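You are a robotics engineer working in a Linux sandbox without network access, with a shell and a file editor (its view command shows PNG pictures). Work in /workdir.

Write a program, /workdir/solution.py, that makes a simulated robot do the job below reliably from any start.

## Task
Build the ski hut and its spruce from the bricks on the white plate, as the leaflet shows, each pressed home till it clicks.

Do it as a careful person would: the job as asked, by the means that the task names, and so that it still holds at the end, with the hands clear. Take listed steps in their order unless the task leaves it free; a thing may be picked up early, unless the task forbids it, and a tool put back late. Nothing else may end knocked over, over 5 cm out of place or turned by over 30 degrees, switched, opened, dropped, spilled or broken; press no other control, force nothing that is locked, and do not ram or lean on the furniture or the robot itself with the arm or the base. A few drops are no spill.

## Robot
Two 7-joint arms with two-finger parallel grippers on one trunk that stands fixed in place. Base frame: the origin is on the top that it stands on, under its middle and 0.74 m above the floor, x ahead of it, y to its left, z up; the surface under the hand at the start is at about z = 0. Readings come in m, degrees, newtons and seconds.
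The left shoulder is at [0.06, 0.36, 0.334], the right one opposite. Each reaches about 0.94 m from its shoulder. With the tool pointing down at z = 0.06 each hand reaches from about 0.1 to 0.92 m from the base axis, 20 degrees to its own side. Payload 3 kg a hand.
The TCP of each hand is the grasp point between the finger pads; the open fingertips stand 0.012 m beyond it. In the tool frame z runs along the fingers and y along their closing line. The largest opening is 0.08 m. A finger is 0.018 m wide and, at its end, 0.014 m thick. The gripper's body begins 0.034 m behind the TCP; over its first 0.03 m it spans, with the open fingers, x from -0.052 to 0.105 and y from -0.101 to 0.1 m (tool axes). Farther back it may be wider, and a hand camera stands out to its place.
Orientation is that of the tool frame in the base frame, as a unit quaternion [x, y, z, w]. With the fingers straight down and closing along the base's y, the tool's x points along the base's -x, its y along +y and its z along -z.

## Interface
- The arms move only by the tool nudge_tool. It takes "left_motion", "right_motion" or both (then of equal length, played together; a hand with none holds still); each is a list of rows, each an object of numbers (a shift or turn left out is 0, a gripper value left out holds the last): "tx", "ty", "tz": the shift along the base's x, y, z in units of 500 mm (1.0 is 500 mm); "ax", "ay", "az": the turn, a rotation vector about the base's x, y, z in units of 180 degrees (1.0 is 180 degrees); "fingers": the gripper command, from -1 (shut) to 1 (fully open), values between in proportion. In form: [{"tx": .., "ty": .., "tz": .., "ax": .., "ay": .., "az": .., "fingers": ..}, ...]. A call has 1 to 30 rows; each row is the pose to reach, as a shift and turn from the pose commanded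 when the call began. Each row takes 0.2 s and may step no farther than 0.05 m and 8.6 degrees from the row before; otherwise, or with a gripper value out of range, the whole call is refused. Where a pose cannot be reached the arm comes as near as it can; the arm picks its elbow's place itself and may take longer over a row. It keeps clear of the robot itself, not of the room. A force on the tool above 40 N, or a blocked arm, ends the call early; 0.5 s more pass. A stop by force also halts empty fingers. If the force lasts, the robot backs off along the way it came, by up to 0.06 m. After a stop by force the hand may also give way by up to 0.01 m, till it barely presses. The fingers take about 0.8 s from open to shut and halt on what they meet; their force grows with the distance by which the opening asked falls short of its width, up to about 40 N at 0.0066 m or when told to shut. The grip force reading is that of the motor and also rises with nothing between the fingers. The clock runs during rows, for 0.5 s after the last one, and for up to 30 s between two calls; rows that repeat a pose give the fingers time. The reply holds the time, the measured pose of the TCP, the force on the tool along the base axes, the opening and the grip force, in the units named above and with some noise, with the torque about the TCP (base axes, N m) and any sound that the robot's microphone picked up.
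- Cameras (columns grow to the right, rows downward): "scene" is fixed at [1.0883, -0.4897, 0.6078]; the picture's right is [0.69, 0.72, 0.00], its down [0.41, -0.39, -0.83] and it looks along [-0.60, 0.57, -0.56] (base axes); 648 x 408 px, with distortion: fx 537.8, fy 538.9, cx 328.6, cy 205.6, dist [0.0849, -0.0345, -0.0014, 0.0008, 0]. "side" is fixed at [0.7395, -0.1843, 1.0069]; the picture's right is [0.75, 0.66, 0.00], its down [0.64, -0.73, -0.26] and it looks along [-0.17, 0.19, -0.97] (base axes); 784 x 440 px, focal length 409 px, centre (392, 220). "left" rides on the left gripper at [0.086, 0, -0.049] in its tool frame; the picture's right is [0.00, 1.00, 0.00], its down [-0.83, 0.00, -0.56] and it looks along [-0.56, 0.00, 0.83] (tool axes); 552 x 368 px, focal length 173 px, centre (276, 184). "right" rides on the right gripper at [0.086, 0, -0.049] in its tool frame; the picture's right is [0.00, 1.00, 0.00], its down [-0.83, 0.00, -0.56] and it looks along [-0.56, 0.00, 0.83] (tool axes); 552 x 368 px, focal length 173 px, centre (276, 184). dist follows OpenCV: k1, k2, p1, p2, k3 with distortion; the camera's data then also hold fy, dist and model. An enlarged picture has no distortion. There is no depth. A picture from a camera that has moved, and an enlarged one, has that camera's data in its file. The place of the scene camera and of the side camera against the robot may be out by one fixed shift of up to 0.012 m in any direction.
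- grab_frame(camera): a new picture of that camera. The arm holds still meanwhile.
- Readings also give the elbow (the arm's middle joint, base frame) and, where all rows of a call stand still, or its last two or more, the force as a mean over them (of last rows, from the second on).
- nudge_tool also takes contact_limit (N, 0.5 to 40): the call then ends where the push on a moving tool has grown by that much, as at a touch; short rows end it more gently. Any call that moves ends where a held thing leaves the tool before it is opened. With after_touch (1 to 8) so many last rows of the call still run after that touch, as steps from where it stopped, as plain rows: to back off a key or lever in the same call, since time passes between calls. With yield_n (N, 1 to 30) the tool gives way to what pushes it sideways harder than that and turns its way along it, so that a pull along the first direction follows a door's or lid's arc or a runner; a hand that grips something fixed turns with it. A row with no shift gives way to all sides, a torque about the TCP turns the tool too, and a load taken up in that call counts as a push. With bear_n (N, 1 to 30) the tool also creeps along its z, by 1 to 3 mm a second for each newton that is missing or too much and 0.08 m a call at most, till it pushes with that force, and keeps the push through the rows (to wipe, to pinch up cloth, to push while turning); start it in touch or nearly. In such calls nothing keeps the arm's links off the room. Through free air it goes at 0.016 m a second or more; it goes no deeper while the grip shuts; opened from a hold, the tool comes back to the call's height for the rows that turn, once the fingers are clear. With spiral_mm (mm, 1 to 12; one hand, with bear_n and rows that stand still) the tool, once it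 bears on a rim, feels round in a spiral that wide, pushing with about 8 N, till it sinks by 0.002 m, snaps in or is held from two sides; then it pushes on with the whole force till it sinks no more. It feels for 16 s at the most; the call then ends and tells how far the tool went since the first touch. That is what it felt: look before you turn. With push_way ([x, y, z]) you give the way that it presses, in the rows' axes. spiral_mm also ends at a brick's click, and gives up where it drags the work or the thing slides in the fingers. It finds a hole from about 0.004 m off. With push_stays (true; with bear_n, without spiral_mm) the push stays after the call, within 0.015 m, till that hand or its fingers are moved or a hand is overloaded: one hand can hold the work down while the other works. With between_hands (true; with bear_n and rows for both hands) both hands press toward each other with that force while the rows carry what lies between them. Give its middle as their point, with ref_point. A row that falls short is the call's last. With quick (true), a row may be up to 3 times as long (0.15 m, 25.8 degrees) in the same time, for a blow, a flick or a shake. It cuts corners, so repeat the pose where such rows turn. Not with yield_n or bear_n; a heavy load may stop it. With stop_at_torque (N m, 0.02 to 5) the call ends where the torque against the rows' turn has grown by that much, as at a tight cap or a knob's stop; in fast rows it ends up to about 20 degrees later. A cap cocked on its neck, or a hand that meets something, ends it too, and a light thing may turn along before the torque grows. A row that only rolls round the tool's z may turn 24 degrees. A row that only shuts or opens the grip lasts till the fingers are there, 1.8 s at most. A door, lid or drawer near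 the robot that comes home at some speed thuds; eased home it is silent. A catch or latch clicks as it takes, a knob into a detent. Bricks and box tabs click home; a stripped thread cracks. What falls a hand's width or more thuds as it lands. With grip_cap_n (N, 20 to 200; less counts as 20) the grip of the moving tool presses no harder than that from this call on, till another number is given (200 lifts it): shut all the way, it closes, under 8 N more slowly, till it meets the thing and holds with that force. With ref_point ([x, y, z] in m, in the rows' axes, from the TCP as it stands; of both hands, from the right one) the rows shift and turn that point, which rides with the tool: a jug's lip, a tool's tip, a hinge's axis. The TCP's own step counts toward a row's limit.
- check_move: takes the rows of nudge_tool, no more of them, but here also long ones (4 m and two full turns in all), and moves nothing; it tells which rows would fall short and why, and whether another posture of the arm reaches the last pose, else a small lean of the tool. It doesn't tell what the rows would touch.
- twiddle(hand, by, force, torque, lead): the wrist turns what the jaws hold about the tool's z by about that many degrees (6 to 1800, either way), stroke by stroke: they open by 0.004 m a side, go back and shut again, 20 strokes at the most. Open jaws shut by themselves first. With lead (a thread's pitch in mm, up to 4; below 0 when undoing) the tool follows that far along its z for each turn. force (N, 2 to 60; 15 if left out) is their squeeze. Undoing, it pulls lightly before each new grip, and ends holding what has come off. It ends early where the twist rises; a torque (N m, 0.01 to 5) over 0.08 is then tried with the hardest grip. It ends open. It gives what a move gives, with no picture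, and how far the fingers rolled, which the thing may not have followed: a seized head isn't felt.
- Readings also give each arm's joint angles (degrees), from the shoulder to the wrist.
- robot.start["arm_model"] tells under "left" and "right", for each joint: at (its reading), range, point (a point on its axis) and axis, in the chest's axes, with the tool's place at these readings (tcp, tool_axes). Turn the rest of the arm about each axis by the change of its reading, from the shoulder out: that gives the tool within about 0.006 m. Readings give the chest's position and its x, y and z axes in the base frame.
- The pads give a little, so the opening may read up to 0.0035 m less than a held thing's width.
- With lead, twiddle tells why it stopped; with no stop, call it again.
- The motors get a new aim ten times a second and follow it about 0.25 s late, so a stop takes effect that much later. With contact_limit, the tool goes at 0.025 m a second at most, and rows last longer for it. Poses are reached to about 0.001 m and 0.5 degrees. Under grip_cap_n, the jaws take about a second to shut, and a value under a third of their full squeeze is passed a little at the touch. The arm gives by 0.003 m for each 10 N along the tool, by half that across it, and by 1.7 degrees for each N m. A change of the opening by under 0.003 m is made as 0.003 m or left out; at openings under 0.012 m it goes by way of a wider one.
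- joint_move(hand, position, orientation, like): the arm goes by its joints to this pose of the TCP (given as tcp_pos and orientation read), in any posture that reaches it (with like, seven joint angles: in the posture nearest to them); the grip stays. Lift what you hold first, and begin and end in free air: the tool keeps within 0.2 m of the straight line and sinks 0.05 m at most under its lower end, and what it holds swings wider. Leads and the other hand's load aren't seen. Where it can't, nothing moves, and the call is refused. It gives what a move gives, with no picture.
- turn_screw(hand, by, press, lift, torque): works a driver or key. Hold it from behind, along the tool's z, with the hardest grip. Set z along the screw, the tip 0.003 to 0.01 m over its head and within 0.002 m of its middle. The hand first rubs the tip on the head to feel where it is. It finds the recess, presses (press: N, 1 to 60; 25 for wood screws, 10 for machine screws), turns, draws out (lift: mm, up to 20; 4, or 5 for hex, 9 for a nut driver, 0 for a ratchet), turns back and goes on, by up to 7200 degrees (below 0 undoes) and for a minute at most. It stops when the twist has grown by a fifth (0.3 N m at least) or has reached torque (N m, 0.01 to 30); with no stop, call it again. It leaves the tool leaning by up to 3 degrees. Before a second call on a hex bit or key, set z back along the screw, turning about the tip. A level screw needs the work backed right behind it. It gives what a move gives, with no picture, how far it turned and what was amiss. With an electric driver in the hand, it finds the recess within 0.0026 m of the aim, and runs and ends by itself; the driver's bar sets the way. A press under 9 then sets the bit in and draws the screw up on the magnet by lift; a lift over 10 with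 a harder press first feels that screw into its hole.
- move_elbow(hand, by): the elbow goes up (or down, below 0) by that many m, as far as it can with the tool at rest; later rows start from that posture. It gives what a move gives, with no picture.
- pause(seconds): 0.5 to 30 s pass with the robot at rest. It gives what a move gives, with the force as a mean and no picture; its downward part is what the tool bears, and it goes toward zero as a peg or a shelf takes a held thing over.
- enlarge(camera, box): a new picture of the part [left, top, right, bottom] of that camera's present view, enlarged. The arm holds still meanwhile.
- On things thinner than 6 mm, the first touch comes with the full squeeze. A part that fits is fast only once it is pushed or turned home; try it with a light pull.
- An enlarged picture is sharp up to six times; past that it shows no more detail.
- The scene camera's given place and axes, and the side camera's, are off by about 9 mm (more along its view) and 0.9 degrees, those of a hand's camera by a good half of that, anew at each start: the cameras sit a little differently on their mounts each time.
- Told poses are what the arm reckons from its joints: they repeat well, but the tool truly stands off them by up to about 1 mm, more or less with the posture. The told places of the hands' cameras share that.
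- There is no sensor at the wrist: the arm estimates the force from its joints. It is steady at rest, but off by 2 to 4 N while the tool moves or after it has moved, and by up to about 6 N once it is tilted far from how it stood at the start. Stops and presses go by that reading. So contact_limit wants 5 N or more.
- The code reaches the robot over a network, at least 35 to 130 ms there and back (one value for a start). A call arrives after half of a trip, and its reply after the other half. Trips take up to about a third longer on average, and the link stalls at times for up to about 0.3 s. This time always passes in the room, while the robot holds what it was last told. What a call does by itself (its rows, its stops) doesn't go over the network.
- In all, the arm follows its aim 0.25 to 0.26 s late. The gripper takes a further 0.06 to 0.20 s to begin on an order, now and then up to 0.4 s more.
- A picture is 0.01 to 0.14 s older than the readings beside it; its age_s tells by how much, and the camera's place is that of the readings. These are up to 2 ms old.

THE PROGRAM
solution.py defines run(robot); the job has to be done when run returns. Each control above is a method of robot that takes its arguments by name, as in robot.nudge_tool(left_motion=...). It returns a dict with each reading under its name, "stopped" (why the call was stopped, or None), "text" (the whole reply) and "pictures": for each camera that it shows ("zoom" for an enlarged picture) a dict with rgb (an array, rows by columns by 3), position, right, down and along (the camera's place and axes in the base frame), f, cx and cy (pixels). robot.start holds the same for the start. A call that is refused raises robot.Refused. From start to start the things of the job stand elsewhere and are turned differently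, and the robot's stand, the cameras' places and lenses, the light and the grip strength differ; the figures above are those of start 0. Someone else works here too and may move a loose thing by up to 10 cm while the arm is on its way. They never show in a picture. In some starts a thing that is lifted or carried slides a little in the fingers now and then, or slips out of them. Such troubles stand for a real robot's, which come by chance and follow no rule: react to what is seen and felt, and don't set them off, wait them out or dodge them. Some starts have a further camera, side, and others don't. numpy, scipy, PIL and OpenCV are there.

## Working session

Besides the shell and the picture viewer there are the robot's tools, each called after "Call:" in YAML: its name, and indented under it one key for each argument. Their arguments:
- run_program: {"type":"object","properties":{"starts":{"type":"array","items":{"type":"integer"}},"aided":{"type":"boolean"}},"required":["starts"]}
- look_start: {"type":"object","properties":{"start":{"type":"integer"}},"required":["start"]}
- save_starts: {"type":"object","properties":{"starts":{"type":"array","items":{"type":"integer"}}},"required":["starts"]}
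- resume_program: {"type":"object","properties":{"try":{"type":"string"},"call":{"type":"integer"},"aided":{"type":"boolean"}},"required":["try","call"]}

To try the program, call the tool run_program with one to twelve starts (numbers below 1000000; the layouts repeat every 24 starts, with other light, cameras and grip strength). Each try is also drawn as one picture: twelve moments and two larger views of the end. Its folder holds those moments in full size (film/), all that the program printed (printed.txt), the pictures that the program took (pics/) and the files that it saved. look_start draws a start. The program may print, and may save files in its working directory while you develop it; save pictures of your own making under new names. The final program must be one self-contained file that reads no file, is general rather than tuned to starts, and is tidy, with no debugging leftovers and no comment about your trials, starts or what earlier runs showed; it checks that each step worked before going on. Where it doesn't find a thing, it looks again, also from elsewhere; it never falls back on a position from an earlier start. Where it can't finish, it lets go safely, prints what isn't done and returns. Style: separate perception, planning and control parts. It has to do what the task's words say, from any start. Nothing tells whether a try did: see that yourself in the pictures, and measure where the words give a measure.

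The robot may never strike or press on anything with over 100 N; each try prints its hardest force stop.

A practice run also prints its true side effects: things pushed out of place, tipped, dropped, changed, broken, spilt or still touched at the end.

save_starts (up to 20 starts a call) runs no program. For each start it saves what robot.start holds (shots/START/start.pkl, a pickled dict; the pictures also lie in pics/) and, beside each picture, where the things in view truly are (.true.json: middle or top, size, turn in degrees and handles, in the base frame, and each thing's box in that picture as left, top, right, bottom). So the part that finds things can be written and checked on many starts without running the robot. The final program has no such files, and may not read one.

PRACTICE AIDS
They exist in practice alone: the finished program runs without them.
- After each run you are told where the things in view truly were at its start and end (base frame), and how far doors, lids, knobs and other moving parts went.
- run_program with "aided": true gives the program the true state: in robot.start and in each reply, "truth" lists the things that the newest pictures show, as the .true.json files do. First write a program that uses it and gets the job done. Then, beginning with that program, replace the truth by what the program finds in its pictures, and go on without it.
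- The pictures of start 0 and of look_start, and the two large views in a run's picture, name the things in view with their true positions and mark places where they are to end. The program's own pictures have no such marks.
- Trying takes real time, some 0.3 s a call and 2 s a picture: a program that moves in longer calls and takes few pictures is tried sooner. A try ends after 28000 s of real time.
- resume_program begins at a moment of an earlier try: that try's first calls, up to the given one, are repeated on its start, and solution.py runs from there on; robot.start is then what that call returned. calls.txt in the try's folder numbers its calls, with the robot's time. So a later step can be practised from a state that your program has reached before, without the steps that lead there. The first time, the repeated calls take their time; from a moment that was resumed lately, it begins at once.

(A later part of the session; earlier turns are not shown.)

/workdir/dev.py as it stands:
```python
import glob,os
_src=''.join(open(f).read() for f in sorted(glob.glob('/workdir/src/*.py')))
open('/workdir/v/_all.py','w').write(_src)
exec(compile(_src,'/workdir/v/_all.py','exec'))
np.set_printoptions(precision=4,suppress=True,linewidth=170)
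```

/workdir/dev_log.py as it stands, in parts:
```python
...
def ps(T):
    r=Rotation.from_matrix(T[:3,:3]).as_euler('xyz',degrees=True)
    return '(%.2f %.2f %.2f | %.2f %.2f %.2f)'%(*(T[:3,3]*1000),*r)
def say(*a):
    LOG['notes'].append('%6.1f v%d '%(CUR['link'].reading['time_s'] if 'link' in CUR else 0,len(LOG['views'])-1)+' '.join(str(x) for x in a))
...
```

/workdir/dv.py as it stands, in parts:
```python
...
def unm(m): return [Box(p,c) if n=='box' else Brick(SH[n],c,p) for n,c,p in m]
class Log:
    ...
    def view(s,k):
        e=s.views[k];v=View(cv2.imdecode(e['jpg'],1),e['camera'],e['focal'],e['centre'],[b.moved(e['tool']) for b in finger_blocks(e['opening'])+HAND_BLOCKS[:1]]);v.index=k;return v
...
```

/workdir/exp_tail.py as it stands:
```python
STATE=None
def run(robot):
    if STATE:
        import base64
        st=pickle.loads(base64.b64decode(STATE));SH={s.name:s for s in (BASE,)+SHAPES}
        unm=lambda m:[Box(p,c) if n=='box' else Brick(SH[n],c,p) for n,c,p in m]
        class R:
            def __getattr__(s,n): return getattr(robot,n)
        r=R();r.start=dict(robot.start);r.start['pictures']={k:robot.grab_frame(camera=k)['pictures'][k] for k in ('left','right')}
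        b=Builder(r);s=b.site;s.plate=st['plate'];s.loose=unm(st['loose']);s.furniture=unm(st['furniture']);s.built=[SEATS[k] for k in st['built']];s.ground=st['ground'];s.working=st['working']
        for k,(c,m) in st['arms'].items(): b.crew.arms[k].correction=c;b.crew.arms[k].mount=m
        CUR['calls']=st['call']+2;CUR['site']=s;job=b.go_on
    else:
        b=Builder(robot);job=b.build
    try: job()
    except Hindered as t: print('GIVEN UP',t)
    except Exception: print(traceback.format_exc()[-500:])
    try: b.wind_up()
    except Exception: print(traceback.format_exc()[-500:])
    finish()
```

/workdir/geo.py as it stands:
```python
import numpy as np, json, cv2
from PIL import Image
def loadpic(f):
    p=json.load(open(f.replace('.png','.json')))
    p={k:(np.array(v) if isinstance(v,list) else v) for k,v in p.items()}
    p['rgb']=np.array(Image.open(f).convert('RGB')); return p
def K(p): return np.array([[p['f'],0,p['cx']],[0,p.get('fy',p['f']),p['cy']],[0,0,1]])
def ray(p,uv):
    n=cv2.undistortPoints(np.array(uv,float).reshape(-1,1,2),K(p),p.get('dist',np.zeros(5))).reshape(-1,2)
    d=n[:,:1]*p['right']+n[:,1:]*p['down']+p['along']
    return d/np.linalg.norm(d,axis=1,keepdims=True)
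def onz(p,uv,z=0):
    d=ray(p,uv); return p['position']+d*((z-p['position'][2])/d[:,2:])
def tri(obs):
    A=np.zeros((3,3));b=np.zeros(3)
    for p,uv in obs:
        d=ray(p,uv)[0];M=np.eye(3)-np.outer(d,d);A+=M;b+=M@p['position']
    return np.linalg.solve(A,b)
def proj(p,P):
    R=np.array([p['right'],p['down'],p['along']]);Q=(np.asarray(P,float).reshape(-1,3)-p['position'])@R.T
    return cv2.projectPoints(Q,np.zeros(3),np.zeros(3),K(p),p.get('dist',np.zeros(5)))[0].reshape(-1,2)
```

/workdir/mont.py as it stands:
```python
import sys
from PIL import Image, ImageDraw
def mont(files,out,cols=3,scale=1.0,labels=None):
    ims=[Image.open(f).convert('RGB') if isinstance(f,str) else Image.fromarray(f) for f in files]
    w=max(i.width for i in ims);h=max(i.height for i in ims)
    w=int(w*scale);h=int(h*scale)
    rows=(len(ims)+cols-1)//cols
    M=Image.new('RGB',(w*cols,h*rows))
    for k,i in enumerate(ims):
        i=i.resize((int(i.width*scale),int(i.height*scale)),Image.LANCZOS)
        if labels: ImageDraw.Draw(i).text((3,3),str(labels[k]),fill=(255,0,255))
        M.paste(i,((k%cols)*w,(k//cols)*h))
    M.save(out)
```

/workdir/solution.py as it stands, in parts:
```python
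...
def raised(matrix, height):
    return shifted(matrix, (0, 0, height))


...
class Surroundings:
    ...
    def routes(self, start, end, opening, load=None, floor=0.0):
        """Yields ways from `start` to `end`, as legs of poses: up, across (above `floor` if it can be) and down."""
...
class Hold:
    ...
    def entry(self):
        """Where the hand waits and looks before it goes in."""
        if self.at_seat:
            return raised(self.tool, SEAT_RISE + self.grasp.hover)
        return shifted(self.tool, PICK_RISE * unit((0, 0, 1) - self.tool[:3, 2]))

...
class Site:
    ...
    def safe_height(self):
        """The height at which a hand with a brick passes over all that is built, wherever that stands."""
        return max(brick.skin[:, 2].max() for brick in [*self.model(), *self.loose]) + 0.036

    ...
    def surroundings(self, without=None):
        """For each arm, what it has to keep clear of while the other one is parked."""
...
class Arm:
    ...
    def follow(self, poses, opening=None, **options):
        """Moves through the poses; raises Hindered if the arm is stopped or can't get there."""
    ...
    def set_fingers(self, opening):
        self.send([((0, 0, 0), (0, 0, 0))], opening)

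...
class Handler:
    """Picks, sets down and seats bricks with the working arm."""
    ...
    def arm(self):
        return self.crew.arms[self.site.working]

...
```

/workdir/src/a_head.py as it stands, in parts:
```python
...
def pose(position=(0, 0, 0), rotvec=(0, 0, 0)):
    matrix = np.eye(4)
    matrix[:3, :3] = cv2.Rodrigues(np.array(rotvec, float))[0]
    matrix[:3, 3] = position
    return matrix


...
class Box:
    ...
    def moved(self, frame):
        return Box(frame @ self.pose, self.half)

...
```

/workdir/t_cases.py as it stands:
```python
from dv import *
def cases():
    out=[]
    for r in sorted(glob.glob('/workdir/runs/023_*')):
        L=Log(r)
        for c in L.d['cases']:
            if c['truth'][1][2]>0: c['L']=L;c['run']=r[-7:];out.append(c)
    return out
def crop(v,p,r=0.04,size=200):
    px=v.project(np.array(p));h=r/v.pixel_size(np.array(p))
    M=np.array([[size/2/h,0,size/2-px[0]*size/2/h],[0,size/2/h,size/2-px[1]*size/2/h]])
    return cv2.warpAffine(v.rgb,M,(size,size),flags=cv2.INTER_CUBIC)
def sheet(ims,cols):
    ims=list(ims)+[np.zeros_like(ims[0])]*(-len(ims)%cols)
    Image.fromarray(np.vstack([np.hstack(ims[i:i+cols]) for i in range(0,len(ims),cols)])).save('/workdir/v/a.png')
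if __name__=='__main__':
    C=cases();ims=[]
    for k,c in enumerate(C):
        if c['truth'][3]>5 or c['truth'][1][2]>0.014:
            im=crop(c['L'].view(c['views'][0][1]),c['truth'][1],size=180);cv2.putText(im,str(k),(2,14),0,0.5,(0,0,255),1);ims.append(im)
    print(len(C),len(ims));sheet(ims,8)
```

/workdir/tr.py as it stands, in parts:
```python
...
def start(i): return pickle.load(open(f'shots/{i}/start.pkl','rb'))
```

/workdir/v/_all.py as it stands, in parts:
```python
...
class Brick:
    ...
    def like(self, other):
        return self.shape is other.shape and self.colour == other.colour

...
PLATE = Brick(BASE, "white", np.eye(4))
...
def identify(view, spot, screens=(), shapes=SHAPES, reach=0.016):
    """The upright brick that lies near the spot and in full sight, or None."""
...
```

```bash
cd /workdir && (OMP_NUM_THREADS=1 timeout 560 python t_right.py 0 > v/r0.txt 2>&1 & OMP_NUM_THREADS=1 timeout 560 python t_right.py 1 > v/r1.txt 2>&1; wait); cat v/r0.txt v/r1.txt
```

```text
2x4 [ 0.   0.  10.9]; 2x2 [ 0.   0.  10.6]; slope [-0.3  0.   8.5]; round [ 0.   0.  10.6]; flat 2x2 [0.  0.  3.8]; 
0 green slope A lean 2 -> 0 drop 0 tilts -12 -10 w 32 tcp [-8.  0.  9.] cost 0.6 t 6
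2 green 2x4 A lean 22 -> 2 drop -0 tilts 0 -20 w 64 tcp [ 0.  0. 10.] cost 1.1 t 5
4 grey 2x2  lean 90 -> 30 drop -0 tilts 35 -25 w 32 tcp [18. -0. 12.] cost 2.0 t 6
6 brown round  lean 89 -> 44 drop 0 tilts 0 45 w 31 tcp [ 5. -3.  0.] cost 1.4 t 2
8 red slope  lean 91 -> 39 drop 0 tilts -12 40 w 32 tcp [-0. -0.  0.] cost 0.9 t 3
10 green slope  lean 140 -> 50 drop 10 tilts -25 65 w 32 tcp [-19.  -0.  -4.] cost 2.4 t 8
12 green slope  lean 139 -> 129 drop 0 tilts 35 45 w 32 tcp [-9. -0. -4.] cost 5.1 t 2
16 grey 2x2 A lean 1 -> 0 drop 0 tilts 35 35 w 32 tcp [ 0. -0.  6.] cost 0.5 t 8
20 white flat 2x2  lean 139 -> 114 drop 0 tilts 0 -25 w 32 tcp [ -0. -15. -11.] cost 6.7 t 10
22 red slope  lean 90 -> 38 drop 0 tilts -12 40 w 32 tcp [ 3. -0. -0.] cost 1.0 t 3
24 brown 2x4 179 [ 0.55 -0.09  0.01] NO PINCH; slide True
26 grey 2x2  lean 90 -> 20 drop 0 tilts -25 45 w 32 tcp [ 6. -0.  4.] cost 0.8 t 3
30 grey 2x2 A lean 1 -> 1 drop 0 tilts 35 35 w 32 tcp [-0. -4.  6.] cost 0.5 t 8
32 red slope  lean 140 -> 50 drop 22 tilts -25 65 w 32 tcp [-12.   0. -14.] cost 3.3 t 18
34 brown 2x4 A lean 2 -> 0 drop 0 tilts 35 35 w 32 tcp [-12.  -0.  15.] cost 1.6 t 12
36 brown 2x4 A lean 88 -> 18 drop 1 tilts -25 45 w 64 tcp [ 0. -9.  0.] cost 1.1 t 3
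38 green slope 91 [0.93 0.06 0.02] NO PINCH; slide False
42 green 2x4  lean 90 -> 20 drop 2 tilts -25 45 w 64 tcp [-0. -6.  0.] cost 0.9 t 3
44 red slope  lean 140 -> 95 drop -0 tilts 20 -25 w 32 tcp [-9.  0. -4.] cost 4.6 t 2
46 grey 2x2  lean 179 -> 105 drop 0 tilts -25 50 w 32 tcp [ 0.  8. -9.] cost 4.1 t 8
48 red slope A lean 112 -> 50 drop 0 tilts -12 50 w 32 tcp [10.  0.  0.] cost 1.5 t 3
52 green 2x4  lean 90 -> 33 drop 0 tilts -12 45 w 64 tcp [-0. -3. -0.] cost 1.0 t 3
2x4 [ 0.   0.  10.9]; 2x2 [ 0.   0.  10.6]; slope [-0.3  0.   8.5]; round [ 0.   0.  10.6]; flat 2x2 [0.  0.  3.8]; 
1 grey 2x2 A lean 1 -> 1 drop -0 tilts 0 0 w 32 tcp [-0.  0.  3.] cost 0.2 t 8
3 yellow 2x2 A lean 22 -> 0 drop -0 tilts -12 10 w 32 tcp [3. 0. 4.] cost 0.3 t 4
5 brown 2x2 A lean 3 -> 2 drop 0 tilts 0 5 w 32 tcp [-0. -0.  3.] cost 0.3 t 8
7 red slope  lean 140 -> 95 drop 0 tilts 20 -25 w 32 tcp [-9. -0. -4.] cost 4.6 t 2
9 red slope  lean 140 -> 50 drop 14 tilts -25 65 w 32 tcp [-14.  -0.  -4.] cost 2.2 t 2
11 brown 2x4  lean 89 -> 14 drop -0 tilts 50 -25 w 64 tcp [-0. -9.  4.] cost 0.9 t 4
13 red slope  lean 140 -> 50 drop 10 tilts -25 65 w 32 tcp [-19.   0.  -4.] cost 2.5 t 1
15 green 2x4 A lean 1 -> 0 drop -0 tilts 0 0 w 32 tcp [-0. -0.  3.] cost 0.2 t 7
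17 brown 2x2 A lean 3 -> 1 drop -0 tilts 0 0 w 32 tcp [0. 8. 3.] cost 0.4 t 9
19 yellow 2x2  lean 180 -> 108 drop 8 tilts -12 60 w 32 tcp [ 8. -0. -6.] cost 4.1 t 5
23 grey 2x2 A lean 0 -> 0 drop -0 tilts 0 0 w 32 tcp [0. 0. 9.] cost 0.7 t 10
27 brown round A lean 180 -> 110 drop 0 tilts -25 45 w 31 tcp [ 0. -0. -6.] cost 4.3 t 15
29 brown round  lean 89 -> 19 drop 0 tilts -25 45 w 31 tcp [6. 1. 4.] cost 1.2 t 2
31 white flat 2x2 A lean 176 -> 127 drop 1 tilts 0 55 w 32 tcp [ 0. 12. -9.] cost 6.7 t 1
33 green slope  lean 139 -> 94 drop 0 tilts 20 -25 w 32 tcp [-12.   0.  -2.] cost 4.6 t 3
35 red slope A lean 0 -> 0 drop 0 tilts 0 0 w 32 tcp [-4. -0.  6.] cost 0.3 t 5
37 red slope 140 [0.25 0.29 0.01] NO PINCH; slide True
41 red slope  lean 90 -> 25 drop 2 tilts -25 40 w 32 tcp [ 0.  9. -4.] cost 1.4 t 2
43 brown round  lean 90 -> 20 drop -0 tilts -25 45 w 31 tcp [ 6. -2.  4.] cost 1.2 t 2
47 red slope A lean 1 -> 1 drop -0 tilts 0 0 w 32 tcp [-4. -0.  6.] cost 0.3 t 5
51 brown round  lean 88 -> 43 drop 1 tilts 0 45 w 31 tcp [-0. -0. -0.] cost 1.4 t 2
55 green slope  lean 90 -> 25 drop 2 tilts -25 40 w 32 tcp [ 0. -9. -4.] cost 1.4 t 2
```

```bash
cd /workdir && cat src/d_kin.py | head -142; cat t_dbg.py; cat t_plan.py | head -30
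```

```text
# ======================================================================================
# Planning: the arms' kinematics and their shape
# ======================================================================================

TIP = 12 * MM               # how far the fingertips stand beyond the TCP
CAMERA_PLACE = (0.086, 0.0, -0.049)
HAND_BLOCKS = [             # the gripper's body, its front block and the camera, in the tool frame
    Box.between((-0.024, -0.102, -0.060), (0.024, 0.102, -0.035)),
    Box.between((-0.033, -0.104, -0.105), (0.033, 0.104, -0.060)),
    Box.between((-0.053, -0.018, -0.080), (-0.020, 0.018, -0.034)),
    Box.between((0.065, -0.024, -0.085), (0.106, 0.024, -0.034)),
    Box.between((0.020, -0.012, -0.105), (0.085, 0.012, -0.055)),
]


def finger_blocks(opening):
    """The two fingers' tips and shanks, in the tool frame."""
    blocks = []
    for mirror in (np.eye(4), pose(rotvec=(0, 0, math.pi))):
        inner = opening / 2
        blocks.append(Box.between((-0.009, inner, -0.010), (0.009, inner + 0.014, TIP), mirror))
        blocks.append(Box.between((-0.0105, inner + 0.006, -0.036), (0.0105, inner + 0.027, -0.008), mirror))
    return blocks


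def surface_points(blocks, spacing):
    """Points on the faces of the blocks."""
    points = []
    for block in blocks:
        lattice = grid(*[np.linspace(-h, h, math.ceil(2 * h / spacing) + 1) for h in block.half])
        points.append(apply(block.pose, lattice[np.isclose(np.abs(lattice), block.half).any(1)]))
    return np.concatenate(points)


HAND_POINTS = surface_points(HAND_BLOCKS, 0.018)


class Chain:
    """One arm's joints, from the model that the robot gives. All methods work on batches."""

    def __init__(self, model, chest):
        self.rest = np.radians(model["at"])
        self.low, self.high = np.radians(model["range"]).T
        self.points = apply(chest, model["point"])
        self.axes = unit(np.array(model["axis"]) @ chest[:3, :3].T)
        self.tool = np.eye(4)
        self.tool[:3, :3] = Rotation.from_matrix(np.array(model["tool_axes"]).T).as_matrix()
        self.tool[:3, 3] = model["tcp"]
        self.tool = chest @ self.tool
        self.shoulder = self.points[1]
        self.sense = np.sign(self.axes[0, 2])
        self.ball_link, self.ball_centre, self.ball_radius = self._balls()

    def _balls(self):
        """Balls that cover the links at the model's rest posture."""
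        shoulder, upper, elbow, wrist, flange = self.points[[1, 2, 3, 4, 6]]
        fore = self.axes[4] * np.sign(self.axes[4] @ (wrist - elbow))
        root = wrist - fore * (fore @ (wrist - elbow))
        side = self.sense * self.axes[5]
        pod = self.tool[:3, :3] @ np.array([-1.0, -self.sense, 0.0]) / math.sqrt(2)
        ahead = self.tool[:3, 2]
        balls = [(0, shoulder + s * self.axes[1], 0.062) for s in (-0.07, 0, 0.07)]
        balls += [(0, shoulder + s * self.axes[1] - (0, 0, 0.07), 0.056) for s in (-0.035, 0.035)]
        balls += [(1, shoulder + t * (upper - shoulder), 0.065) for t in (0.25, 0.45, 0.65, 0.85)]
        balls += [(2, elbow + s * self.axes[3], 0.062) for s in (-0.055, 0, 0.055)]
        balls += [(3, root + t * fore, 0.063) for t in (0.06, 0.12, 0.18)]
        balls += [(4, wrist - t * fore + s * side, r) for t, s, r in
                  ((0.16, 0.055, 0.045), (0.11, 0.08, 0.038), (0.06, 0.085, 0.042), (0, 0.08, 0.052))]
        balls += [(5, wrist + s * side, 0.056) for s in (-0.005, 0.03)]
        balls += [(5, flange - t * ahead, 0.052) for t in (0.15, 0.11, 0.07)]
        balls += [(6, flange - 0.025 * ahead + t * pod, r) for t, r in ((0, 0.048), (0.06, 0.036))]
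        link, centre, radius = zip(*balls)
        return np.array(link), np.array(centre), np.array(radius)

    def _motions(self, joints):
        """How each link has moved from the rest posture: array of (batch, 7, 4, 4)."""
        turns = (np.atleast_2d(joints) - self.rest)[..., None] * self.axes
        steps = np.zeros(turns.shape[:2] + (4, 4))
        steps[..., :3, :3] = Rotation.from_rotvec(turns.reshape(-1, 3)).as_matrix().reshape(-1, 7, 3, 3)
        steps[..., :3, 3] = self.points - np.einsum("njab,jb->nja", steps[..., :3, :3], self.points)
        steps[..., 3, 3] = 1
        for j in range(1, 7):
            steps[:, j] = steps[:, j - 1] @ steps[:, j]
        return steps

    def forward(self, joints):
        return self._motions(joints)[:, 6] @ self.tool

    def balls(self, joints):
        motions = self._motions(joints)[:, self.ball_link]
        return np.einsum("nkab,kb->nka", motions[..., :3, :3], self.ball_centre) + motions[..., :3, 3]

    def _guess(self, tools):
        """A posture with the arm in one upright plane and the hand turned about as wanted."""
        wrist = tools[:, :3, 3] - 0.207 * tools[:, :3, 2] - self.shoulder
        heading = np.arctan2(wrist[:, 1], wrist[:, 0])
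        out = np.hypot(wrist[:, 0], wrist[:, 1]) - 0.088
        span = np.clip(np.hypot(out, wrist[:, 2]), 0.22, 0.70)
        upper, fore = 0.3266, 0.3928
        bend = np.arccos((span ** 2 - upper ** 2 - fore ** 2) / (2 * upper * fore)) + 26.8 * DEG
        lean = (np.arctan2(out, wrist[:, 2]) - 14.6 * DEG
                - np.arccos((span ** 2 + upper ** 2 - fore ** 2) / (2 * span * upper)))
        turn = np.arctan2(-tools[:, 0, 1], tools[:, 1, 1])
        roll = self.sense * (heading - turn)
        middle = (self.low[6] + self.high[6]) / 2
        roll = (roll - middle + math.pi) % (2 * math.pi) - math.pi + middle
        zero = np.zeros(len(tools))
        return np.stack([self.sense * heading, lean, zero, bend, zero,
                         math.pi - lean - bend, roll], 1)

    def solve(self, tools, seed=None):
        """Joint angles for the tool poses, with the third joint at zero or as in `seed`, and which are sound."""
        tools = np.asarray(tools).reshape(-1, 4, 4)
        joints = self._guess(tools) if seed is None else np.broadcast_to(seed, (len(tools), 7)).copy()
        free = np.array([1, 1, 0, 1, 1, 1, 1])
        for _ in range(14):
            motions = self._motions(joints)
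            now = motions[:, 6] @ self.tool
            error = np.hstack([tools[:, :3, 3] - now[:, :3, 3],
                               0.3 * rotvec_of(tools[:, :3, :3] @ now[:, :3, :3].transpose(0, 2, 1))])
            miss = np.linalg.norm(error, axis=1)
            if miss.max() < 0.05 * MM:
                break
            axes = np.einsum("njab,jb->nja", motions[..., :3, :3], self.axes)
            points = np.einsum("njab,jb->nja", motions[..., :3, :3], self.points) + motions[..., :3, 3]
            slopes = np.concatenate([np.cross(axes, now[:, None, :3, 3] - points), 0.3 * axes], 2) * free[:, None]
            normal = slopes.transpose(0, 2, 1) @ slopes + 2e-5 * np.eye(6)
            step = (slopes @ np.linalg.solve(normal, error[..., None]))[..., 0]
            joints += step / np.maximum(1, np.abs(step).max(1, keepdims=True) / 0.35)
            joints[:, 3] = np.maximum(joints[:, 3], 30 * DEG)
        margin = 5 * DEG
        inside = ((joints > self.low + margin) & (joints < self.high - margin)).all(1)
        return joints, inside & (miss < 0.5 * MM) & (joints[:, 3] > 36 * DEG)


def chest_pose(reading):
    chest = np.eye(4)
    chest[:3, :3] = np.array(reading["chest axes"]).T
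    chest[:3, 3] = reading["chest position"]
    return chest


from t_cases import *
from t_plan import mksite
C=cases()
for k in (24,32,38):
    c=C[k];p=np.array(c['truth'][1]);v=c['L'].view(c['views'][-1][1])
    site=mksite(int(c['run'].split('t')[-1]));site.plate=c['plate'];site.built=[SEATS[i] for i in c['built']];site.loose=[b for b in unm(c['loose']) if b.pose[2,3]==0];site.furniture=unm(c['furniture']);site.ground=c['ground']
    kind=Brick(SH[c['kind'][0]],c['kind'][1],np.eye(4));b=recognise(v,[p],[kind],site.assembly(),site.loose);site.note(b);pl=Planner(site);ar=site.surroundings(b)
    G=pinches(b);H=[Hold(s,g,b.pose).judged(ar) for g in G for s in ar];F=feasible(H)
    print(k,ps(b.pose),len(G),len(F),'best room',max(h.room for h in H),[(str(o),round(1e3*o.bulk.distance(b.skin).min())) for o in site.loose+site.assembly() if o is not b and o.bulk.distance(b.skin).min()<0.03])
    for t in F[:3]: print('  ',t.side,round(t.grasp.cost,2),pl.approachable(t,ar),bool(pl.way_to_set_down(t.side,t.entry,b.moved(invert(t.tool)),b)),len(pl.untried_spots(b)))
    if k==38:
        print([ (t.side,ps(t.tool)) for t in itertools.islice(pl.touches(b,ar),2)],len(site.slide_ends(b)))
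from dv import *
import sys
rooms=pickle.load(open('v/rooms.pkl','rb'))
def parse(name):
    col=name.split()[0]
    sh=BASE if 'base' in name else LONG if 'four' in name else SLOPE if 'slop' in name else ROUND if 'round' in name else FLAT if 'plate' in name else SQUARE
    return sh,col
def mksite(i):
    s=tr.start(i);site=Site({h:Chain(s['arm_model'][h],chest_pose(s)) for h in ('left','right')})
    for t in tr.truth(i):
        sh,col=parse(t['name']);P=flat_pose(*t['centre'][:2],t['yaw']*DEG)
        if sh is BASE: site.plate=P
        else: site.loose.append(Brick(sh,col,P));site.ground.append(P[:2,3])
    foot,bins=rooms[i]
    if i not in (6,20): foot=flat_pose(0.523,0.236,0);bins=[(flat_pose(1.01,0.34,0,0.0575),np.array([0.113,0.077,0.0575]))]
    site.furniture=leaflet_blocks(foot)+[Box(p,h) for p,h in bins]
    site.ground+=[c.shoulder[:2] for c in site.chains.values()]+list(apply(foot,[(-.2,0,0),(.2,0,0)])[:,:2])
    return site
def sim(i):
    site=mksite(i);pl=Planner(site);out=[];t0=time.time();site.working='right'
    tb=[pl.trouble_with(p) for p in BASE.alike(site.plate)];site.plate=BASE.alike(site.plate)[int(np.argmin(tb))]
    for n,seats in STEPS.items():
        todo=list(seats)
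        while todo:
            if not any(b.like(s) for b in site.loose for s in todo):
                sp=site.free_spots();site.loose.append(Brick(todo[0].shape,todo[0].colour,flat_pose(*sp[len(sp)//2],0)))
            T=pl.next_transfer(todo) if len(out)<40 else None
            if T is None:
                out.append(f'[{n}:NONE {[len(pl.seat_holds(s,site)) for s in todo]} {[(int(b.pose[0,3]*1e3),int(b.pose[1,3]*1e3),round(yaw_of(b.pose)/DEG)) for b in site.loose if b.like(todo[0])]}]');site.built+=todo
                for s in todo: site.loose.remove(next(b for b in site.loose if b.like(s))) if any(b.like(s) for b in site.loose) else 0
```

```bash
cd /workdir && cat dv.py | head -50; cat src/c3_bricks.py
```

```text
from dev import *
import geo,tr,glob,time,pickle,json
from mont import mont
from PIL import Image
def over(view,fits,scale=2):
    im=cv2.resize(view.rgb,None,fx=scale,fy=scale,interpolation=cv2.INTER_CUBIC)
    for f in fits:
        px,_=f.wire.draw(f.pose,view)
        for (u,v),s in zip(px,f.support):
            cv2.circle(im,(int(((u+.5)*scale-.5)*8),int(((v+.5)*scale-.5)*8)),8,(0,255,255) if s>0.5 else (255,0,255),-1,cv2.LINE_AA,3)
    return im
def ps(T): 
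    r=Rotation.from_matrix(T[:3,:3]).as_euler('xyz',degrees=True)
    return '(%.2f %.2f %.2f | %.2f %.2f %.2f)'%(*(T[:3,3]*1000),*r)
def lastrun(): return sorted(glob.glob('/workdir/runs/*'))[-1]
SH={s.name:s for s in (BASE,)+SHAPES}
def unm(m): return [Box(p,c) if n=='box' else Brick(SH[n],c,p) for n,c,p in m]
class Log:
    def __init__(s,run):
        if not run.startswith(('runs','/')): run=sorted(glob.glob(f'/workdir/runs/{run}*'))[0]
        s.d=pickle.load(open(run+'/log.pkl','rb'));s.views=s.d['views'];s.fits=s.d['fits'];s.site=s.d.get('site')
    def view(s,k):
        e=s.views[k];v=View(cv2.imdecode(e['jpg'],1),e['camera'],e['focal'],e['centre'],[b.moved(e['tool']) for b in finger_blocks(e['opening'])+HAND_BLOCKS[:1]]);v.index=k;return v
    def overlay(s,k,scale=1.5):
        v=s.view(k);fs=[]
        for f in s.fits:
            if f['view']==k and f['pose'] is not None:
                w=Wire.of(unm(f['model']),f['pose'],v,unm(f.get('screens',[])));fs.append(Fit(f['pose'],w,support_of(v,w,f['pose'])))
        return over(v,fs,scale)
def drawbox(im,v,b,c=(255,0,255),s=1,o=(0,0)):
    P=b.corners()
    for a in range(8):
        for k in (1,2,4):
            if not a&k:
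                L=np.linspace(P[a],P[a|k],20);L=L[(L-v.eye)@v.camera[:3,2]>0.02]
                if len(L)>1: cv2.polylines(im,[np.rint((v.project(L)+.5-o)*s-.5).clip(-5000,5000).astype(np.int32)],False,c,1,cv2.LINE_AA)
# ======================================================================================
# Perception: finding and naming the bricks
# ======================================================================================

KINDS = {(seat.shape, seat.colour) for seat in SEATS}
TRUSTED, PASSABLE = 0.58, 0.4       # the least quality of a fit that names a brick, and of one that follows a known one


def log_colour(rgb):
    """Brightness, redness and blueness, on a scale where a change of the light is a shift."""
    r, g, b = np.moveaxis(np.log(np.asarray(rgb, np.float32) + 6), -1, 0)
    return np.stack([(r + g + b) / 3, r - g, b - g], -1)


class TableMap:
    """A wide picture laid onto the table: where something lies that hasn't the wood's colour."""
    CELL = 2.5 * MM

    def __init__(self, view, screens):
        middle, half = np.array([*view.eye[:2], 0.01]), min(0.55, 1.45 * view.eye[2] + 0.05)
        self.view = view.from_above(middle, half, self.CELL)
        free = np.repeat(np.uint8(255) * ~outline(view, [*screens, *view.screens], grow=2)[..., None], 3, 2)
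        free[[0, -1]] = free[:, [0, -1]] = 0
        self.seen = View(free, view.camera, view.focal, view.centre).from_above(middle, half, self.CELL).rgb[..., 0] > 250
        self.colour = log_colour(cv2.GaussianBlur(self.view.rgb, (0, 0), 0.8))
        self.wood = self._wood()
        light, tint = self.colour[..., 0], np.linalg.norm(self.colour[..., 1:] - self.wood[1:], axis=2)
        rough = cv2.blur(np.abs(light - cv2.GaussianBlur(light, (0, 0), 2)), (5, 5))
        wooden = np.float32(self.seen & (tint < 0.085) & (rough < 0.035) & (light < self.wood[0] + 0.55))
        weight = cv2.blur(wooden, (71, 71))
        ground = (cv2.blur(self.colour * wooden[..., None], (71, 71)) + 0.01 * self.wood) / (weight[..., None] + 0.01)
        self.contrast = self.colour - ground
        self.on_table = cv2.blur(wooden, (37, 37)) > 0.33 * np.maximum(cv2.blur(np.float32(self.seen), (37, 37)), 0.4)
        odd = np.hypot(np.linalg.norm(self.contrast[..., 1:], axis=2) / 0.1, np.maximum(self.contrast[..., 0], 0) / 0.5)
        self.odd = self.seen & (odd > 1)

    def _wood(self):
        """The commonest dull yellow colour."""
        colours = self.colour[self.seen]
        edges = np.arange(-0.6, 0.61, 0.02)
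        counts = ndimage.gaussian_filter(np.histogram2d(colours[:, 1], colours[:, 2], (edges, edges))[0], 2)
        expected = np.exp(-((grid(edges[:-1], edges[:-1]) - (0.08, -0.24)) ** 2).sum(1) / 0.15 ** 2 / 2)
        tint = grid(edges[:-1], edges[:-1])[(counts.ravel() * expected).argmax()] + 0.01
        alike = colours[np.linalg.norm(colours[:, 1:] - tint, axis=1) < 0.08]
        return np.median(alike, 0) if len(alike) else np.array([5.0, *tint])

    def is_bare(self, brick, seen=0.9):
        """Whether the map shows at least that share of the brick's place, and nothing but wood there."""
        patch = outline(self.view, [brick])
        return patch.sum() > 60 and self.seen[patch].mean() > seen and self.odd[patch & self.seen].mean() < 0.2

    def explain(self, solids):
        self.odd &= ~outline(self.view, solids, grow=3)

    def spots(self):
        """Yields the middles of unexplained patches that could be bricks, the plainest first."""
        untried, seen = np.uint8(self.on_table), np.maximum(cv2.blur(np.float32(self.seen), (41, 41)), 0.1)
        while True:
            odd = np.float32(self.odd)
            share = cv2.blur(odd, (11, 11)) - 1.3 * cv2.blur(odd, (41, 41)) / seen
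            _, peak, _, pixel = cv2.minMaxLoc(cv2.GaussianBlur(share, (0, 0), 1.5) * untried)
            if peak < 0.3:
                return
            cv2.circle(untried, pixel, 9, 0, -1)
            yield self.view.on_level(pixel, 0.01)

    def assembly_guesses(self, model, frame):
        """Poses within 0.15 m of `frame` where the model's outline covers what isn't wood, the likeliest first."""
        evidence, found = np.where(self.seen, np.float32(self.odd), np.float32(0.4)), []
        rows, columns = np.indices(evidence.shape)
        places = self.view.on_level(np.dstack([columns, rows]), 0.01)
        near = np.linalg.norm(places[..., :2] - frame[:2, 3], axis=2) < 0.15
        window = self.view.from_above(np.array([*frame[:2, 3], 0.01]), 0.13, self.CELL)
        for yaw in np.arange(0, 360, 8) * DEG:
            bricks = [brick.moved(flat_pose(*frame[:2, 3], yaw)) for brick in model]
            inside, around = outline(window, bricks), outline(window, bricks, grow=5)
            template = inside / inside.sum() - 0.7 * (around & ~inside) / (around & ~inside).sum()
            scores = cv2.filter2D(evidence, -1, np.float32(template)) * near
            found.append((scores.max(), flat_pose(*places.reshape(-1, 3)[scores.argmax(), :2], yaw)))
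        guesses = []
        for _, guess in sorted(found, key=lambda entry: -entry[0]):
            if not any(np.all(np.less(gap(guess, other), (0.012, 10 * DEG))) for other in guesses):
                guesses.append(guess)
        return guesses

    def plate_guesses(self):
        """Poses of pale patches with about the plate's size, the likeliest first."""
        pale = self.seen & (self.contrast @ (1 / 0.4, -1 / 0.25, 1 / 0.12) > 0.8)
        pale = cv2.morphologyEx(np.uint8(pale), cv2.MORPH_CLOSE, np.ones((5, 5), np.uint8))
        pale = cv2.morphologyEx(pale, cv2.MORPH_OPEN, cv2.getStructuringElement(cv2.MORPH_ELLIPSE, (17, 17)))
        guesses = []
        for contour in cv2.findContours(pale, cv2.RETR_EXTERNAL, cv2.CHAIN_APPROX_NONE)[0]:
            middle, size, angle = cv2.minAreaRect(contour)
            misfit = np.abs(np.sort(size)[::-1] * self.CELL - 2 * BASE.half).sum()
            if misfit < 0.07:
                yaw = -(angle + (0 if size[0] > size[1] else 90)) * DEG
                guesses.append((misfit, flat_pose(*self.view.on_level(middle, 0.01)[:2], yaw)))
        return [guess for _, guess in sorted(guesses, key=lambda entry: entry[0])]


def colour_of(view, brick, others=()):
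    """The name of the brick's colour, judged against the wood round it and the other bricks."""
    screens = [other for other in others if hides(other, view.eye, brick.skin).mean() > 0.15]
    inside = ndimage.binary_erosion(outline(view, [brick]), iterations=2) & ~outline(view, screens)
    margin = int(0.02 / view.pixel_size(brick.middle))
    rings = (outline(view, [brick], width * margin) & ~outline(view, [brick, *others], margin // 4) for width in (1, 2, 4))
    around = next((ring for ring in rings if ring.sum() > margin ** 2), None)
    if inside.sum() < 20 or around is None:
        return None
    colours = log_colour(view.rgb[inside]) - np.median(log_colour(view.rgb[around]), 0)
    vivid = np.linalg.norm(colours[:, 1:] - (-0.08, 0.24), axis=1)
    light, red, blue = np.median(colours[vivid >= np.median(vivid)], 0)
    if red < -0.4:
        return "green"
    if red > 0.75:
        return "red"
    if blue < -0.45:
        return "yellow"
    if red > 0.08:
        return "brown"
    return "white" if brick.shape is FLAT else "grey"


def identify(view, spot, screens=(), shapes=SHAPES, reach=0.016):
    """The upright brick that lies near the spot and in full sight, or None."""
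    best, best_quality = None, TRUSTED
    for shape in shapes:
        model = [Brick(shape, "", np.eye(4))]
        guesses = [flat_pose(*spot[:2], yaw) for yaw in np.arange(0, 360 / shape.turns, 7.5) * DEG]
        for _, guess in search(view, model, guesses, reach + (PITCH if shape is LONG else 0), screens, keep=3):
            fit = refine(view, model, guess, screens)
            quality = min(fit.quality + (0.04 if shape is LONG else 0), TRUSTED / 0.3 * fit.share(fit.wire.on_stud))
            if quality > best_quality:
                colour = colour_of(view, Brick(shape, "", fit.pose), screens)
                if (shape, colour) in KINDS:
                    best = Brick(shape, colour, levelled(fit.pose)) if fit.wire.in_sight > 0.8 else None
                    best_quality = quality
    return best


def locate(view, model, guess, reach, swing, screens=(), freedom=ON_TABLE, depths=(0,)):
    """The best fit of the model within `reach` of the guess, turned by `swing` at most, at one of the `depths` behind it."""
    radius = max(np.linalg.norm(brick.bulk.corners()[:, :2], axis=1).max() for brick in model)
    count, away = math.ceil(swing * radius / (2 * MM)), unit(guess[:3, 3] - view.eye)
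    guesses = [shifted(guess, depth * away) @ flat_pose(0, 0, yaw)
               for yaw in np.linspace(-swing, swing, 2 * count + 1) for depth in depths]
    fits = [refine(view, model, start, screens, freedom)
            for _, start in search(view, model, guesses, reach, screens, keep=3)]
    return max(fits, key=lambda fit: fit.quality)


TUMBLED = np.array([12 * MM] * 3 + [9.0] * 3)                                   # the freedom of a brick that has fallen
UNCALIBRATED = np.array([1.0, 1.0, 8 * MM, 1.5 * DEG, 1.5 * DEG, 9.0])          # the plate's freedom before a camera is calibrated
RESTING = np.array([1.0, 1.0, 3 * MM, 1.5 * DEG, 1.5 * DEG, 9.0])               # that of a brick on top of studs
IN_HAND = np.array([5 * MM, 1 * MM, 1 * MM, 0.4 * DEG, 2 * DEG, 0.6 * DEG])     # that of a held brick, in the tool frame


def locate_bare_plate(view, guess, swing):
    """The fit of the plate in the picture of a camera whose place is still in doubt, or None."""
    fit = locate(view, [PLATE], guess, 0.016, swing, freedom=UNCALIBRATED, depths=np.arange(-24, 25, 6) * MM)
    for _ in range(2):
        fit = refine(view, [PLATE], fit.pose, freedom=UNCALIBRATED)
    return fit if fit.quality > TRUSTED and is_sound(view, [PLATE], fit) else None


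def is_sound(view, model, fit, screens=()):
    """Whether a fit is borne out by the outlines, and wouldn't be clearly better a row of studs away."""
    def outline_support(frame):
        wire = Wire.of(model, frame, view, screens, spacing=3 * MM)
        return support_of(view, wire, frame)[~wire.on_stud]

    own, *rivals = (outline_support(fit.pose @ pose(step)) for step in grid((0, -PITCH, PITCH), (0, -PITCH, PITCH), [0]))
    evidence = (own - PASSABLE).sum()
    return fit.quality > PASSABLE and evidence > 0 and all((rival - PASSABLE).sum() < 1.2 * evidence + 3 for rival in rivals)


def locate_held(view, tool, load, screens):
    """The best fit of a held brick, given in the tool frame, that may have slid or turned between the pads."""
    model, start = alone(load), tool @ load.pose
    wire, reach = Wire.of(model, start, view, screens, spacing=3 * MM), 0.7 * MM / view.pixel_size(start[:3, 3])
    slides = grid(np.arange(-10, 10.1, 2) * MM, np.arange(-6, 10.1, 2) * MM, np.arange(-24, 25, 4) * DEG)
    frames = [tool @ pose((x, 0, z), (0, pitch, 0)) @ load.pose for x, z, pitch in slides] if len(wire.points) else []
    merits = [nearest_edges(view, *wire.draw(frame, view), reach)[1].mean() for frame in frames]
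    starts = [start, *(start @ pose((x, 0, 0)) for x in (-PITCH, PITCH)), *(frames[k] for k in np.argsort(merits)[-6:])]
    fits = [refine(view, model, start, screens, IN_HAND, axes=tool[:3, :3]) for start in starts]
    return max(fits, key=lambda fit: fit.quality + 0.02 * (fit is fits[0]))


def evidence(view, brick):
    """How much of its edges' length the view bears out, less what it doesn't; in units of about 2 mm."""
    wire = Wire.of(alone(brick), brick.pose, view)
    return wire.weights(brick.pose, view, 2 * MM) @ (support_of(view, wire, brick.pose) - PASSABLE)


def tumbled_guesses(view, model, spot, known):
    """Poses in all orientations near the spot at which the model meets many new edges, the likeliest first."""
    pixel, step, shape = 0.7 * MM, 12 * DEG, model[0].shape
    reach = shape.half[0] + 2 * MM
    window = view.facing(spot, np.linalg.norm(shape.bulk.half) + reach + 6 * MM, pixel).without(known)
    maps, front, found = EdgeMaps(window, int(reach / pixel)), shifted(window.camera, spot - view.eye), []
    for polar in np.arange(step / 2, math.pi, step):
        count = math.ceil(2 * math.pi * math.sin(polar) / shape.turns / step)
        for azimuth in np.linspace(0, 2 * math.pi / shape.turns, count, endpoint=False):
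            aspect = pose(rotvec=(0, polar, 0)) @ flat_pose(0, 0, azimuth)
            wire = Wire.of(model, front @ aspect, window, spacing=3 * MM)
            weights = wire.weights(front @ aspect, window, 3 * MM)
            for frame in (front @ flat_pose(0, 0, spin) @ aspect for spin in np.arange(0, 2 * math.pi, step)):
                score, shift = maps.best_shift(wire, frame, weights / math.sqrt(weights.sum()))
                found.append((score, shifted(frame, shift * pixel)))
    return [frame for _, frame in sorted(found, key=lambda entry: -entry[0])]


def fallen_bricks(view, spot, kind, known):
    """Yields the ways in which a brick of this kind could be lying near the spot, other than upright on the table."""
    rest, model = view.without(known), [Brick(*kind, invert(kind[0].bulk.pose))]
    for guess in tumbled_guesses(view, model, spot, known)[:150]:
        fit = refine(rest, model, guess, freedom=TUMBLED, reaches=(2.6, 2, 1.6, 1.6, 1.2, 0.8, 0.6, 0.45, 0.35))
        brick = model[0].moved(fit.pose)
        if fit.quality > PASSABLE and fit.wire.in_sight > 0.7 and not brick.stands and evidence(rest, brick) > 18:
            if max(-brick.skin[:, 2].min(), *(other.depth_of(brick.skin).max() for other in known)) < 6 * MM:
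                yield brick


def recognise(view, spots, suspects, assembly, loose):
    """The plainest new brick near the spots, or None: any that stands upright, or a fallen one like the suspects."""
    known, kinds = assembly + loose, {(suspect.shape, suspect.colour) for suspect in suspects}
    found = [identify(view, spot, assembly) for spot in spots]
    found += [brick for spot in spots for kind in kinds for brick in fallen_bricks(view, spot, kind, known)]
    rest = view.without(known)
    found = sorted(filter(None, found), key=lambda brick: -evidence(rest, brick) - 10 * brick.stands)
    return next((brick for brick in found if colour_of(view, brick, known) == brick.colour), None)


def odd_spots(view, assembly, known):
    """Yields points just over or beside the assembly where the view has most edges that no known brick accounts for."""
    tensor, span = view.without(known).tensor, 0.014 / view.pixel_size(assembly[0].middle)
    strength = np.sqrt(tensor[..., 0] + tensor[..., 2])
    density = cv2.GaussianBlur(edge_credit(strength, 1.5) * ~outline(view, view.screens, 3), (0, 0), 0.6 * span)
    density *= outline(view, assembly, grow=int(span))
    while density.max() > 0:
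        pixel = cv2.minMaxLoc(density)[3]
        cv2.circle(density, pixel, int(1.3 * span), 0, -1)
        ray = np.linspace(view.eye, view.on_level(pixel, 0.012), 200)
        near = np.min([brick.bulk.distance(ray) for brick in assembly], 0) < 0.011
        yield ray[near.argmax() if near.any() else -1]


def calibrate(sightings, plate):
    """The error of a hand camera's mount, the plate's pose and the misfit that is left.

    Each sighting is the camera's pose as told, and the plate's pose as seen in the camera's frame.
    """
    corners = grid(*[(-h, h) for h in BASE.half], [PLATE_HEIGHT])

    def misfits(x):
        for camera, seen in sightings:
            a = apply(invert(camera @ pose(x[:3], x[3:6])) @ flat_pose(*x[6:]), corners)
            b = apply(seen, corners)
            yield (a[:, :2] / a[:, 2:] * b[:, 2:] - b[:, :2]).ravel() / (1 + 30 * b[0, 2] ** 2)

    def residuals(x):
        return np.concatenate([x[:3] / (6 * MM), x[3:6] / (0.8 * DEG), *(m / (0.2 * MM) for m in misfits(x))])

    start = [0, 0, 0, 0, 0, 0, *plate[:2, 3], yaw_of(plate)]
    x = least_squares(residuals, start, loss="soft_l1", x_scale=[MM] * 3 + [0.01] * 3 + [MM, MM, 0.01]).x
    return pose(x[:3], x[3:6]), flat_pose(*x[6:]), max(np.abs(m).max() for m in misfits(x))
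```

```bash
cd /workdir && cat > t_reg.py <<'E'
from dv import *
import sys
runs=sorted(glob.glob('runs/022_start*'))[int(sys.argv[1])::2]
for run in runs:
    L=Log(run);n=bad=0;st=L.d['states'][0];asm=[PLATE.moved(st['plate'])]
    F=[f for f in L.fits if 'spot' in f]
    for f in F[:22]+F[22::4]:
        v=L.view(f['view']);b=identify(v,f['spot'],asm);n+=1
        old=unm(f['model'])[0] if f['model'] else None
        if (b is None)!=(old is None) or (b and (not b.like(old) or np.linalg.norm(b.pose[:2,3]-f['pose'][:2,3])>0.002)):
            bad+=1;print('  ',run[-8:],f['view'],np.round(f['spot'][:2],3),'old',old,'new',b,flush=True)
    print(run,n,bad,flush=True)
E
(OMP_NUM_THREADS=1 timeout 560 python t_reg.py 0 > v/r0.txt 2>&1 & OMP_NUM_THREADS=1 timeout 560 python t_reg.py 1 > v/r1.txt 2>&1; wait); cat v/r0.txt v/r1.txt
```

```text
runs/022_start10 154 0
runs/022_start13 28 0
runs/022_start16 75 0
runs/022_start19 113 0
runs/022_start20 28 0
runs/022_start22 26 0
runs/022_start12 27 0
runs/022_start15 27 0
runs/022_start17 29 0
runs/022_start2 26 0
runs/022_start21 27 0
runs/022_start4 29 0
```

```bash
cd /workdir && cat > exp_sab.py <<'E'
SAB={'n':0}
_co0=Handler.carry_over
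def _co1(self,put):
    if 'rng' not in SAB: SAB['rng']=np.random.default_rng(int(abs(self.crew.link.robot.start['left_tcp_pos'][0]*1e4+self.site.plate[0,3]*1e3)))
    rng=SAB['rng']
    if SAB['n']<3 and rng.random()<0.22:
        SAB['n']+=1
        over=raised(put.entry,max(0,self.site.safe_height()-put.entry[2,3]))
        around=self.site.surroundings()[self.arm.side]
        legs=next(around.routes(self.arm.tool,over,self.arm.opening,self.load,self.site.safe_height()),None)
        if legs:
            P=[p for l in legs for p in l];k=int(rng.uniform(0.1,1.0)*len(P))
            self.arm.follow(P[:k+1]);o=self.arm.opening
            self.arm.set_fingers(min(0.08,o+0.01));self.arm.set_fingers(0)
            say('SABOTAGE',self.load,ps(self.arm.tool))
    return _co0(self,put)
Handler.carry_over=_co1
E
cat src/*.py dev_log.py exp_sab.py exp_tail.py > solution.py && python -c "import solution"; cat nt.sh
```

```text
# brief notes: sh nt.sh RUN
grep -v "travel\|held\|locate\|identify\|sound" $(ls -d /workdir/runs/$1* | head -1)/notes.txt | cut -c1-170
```

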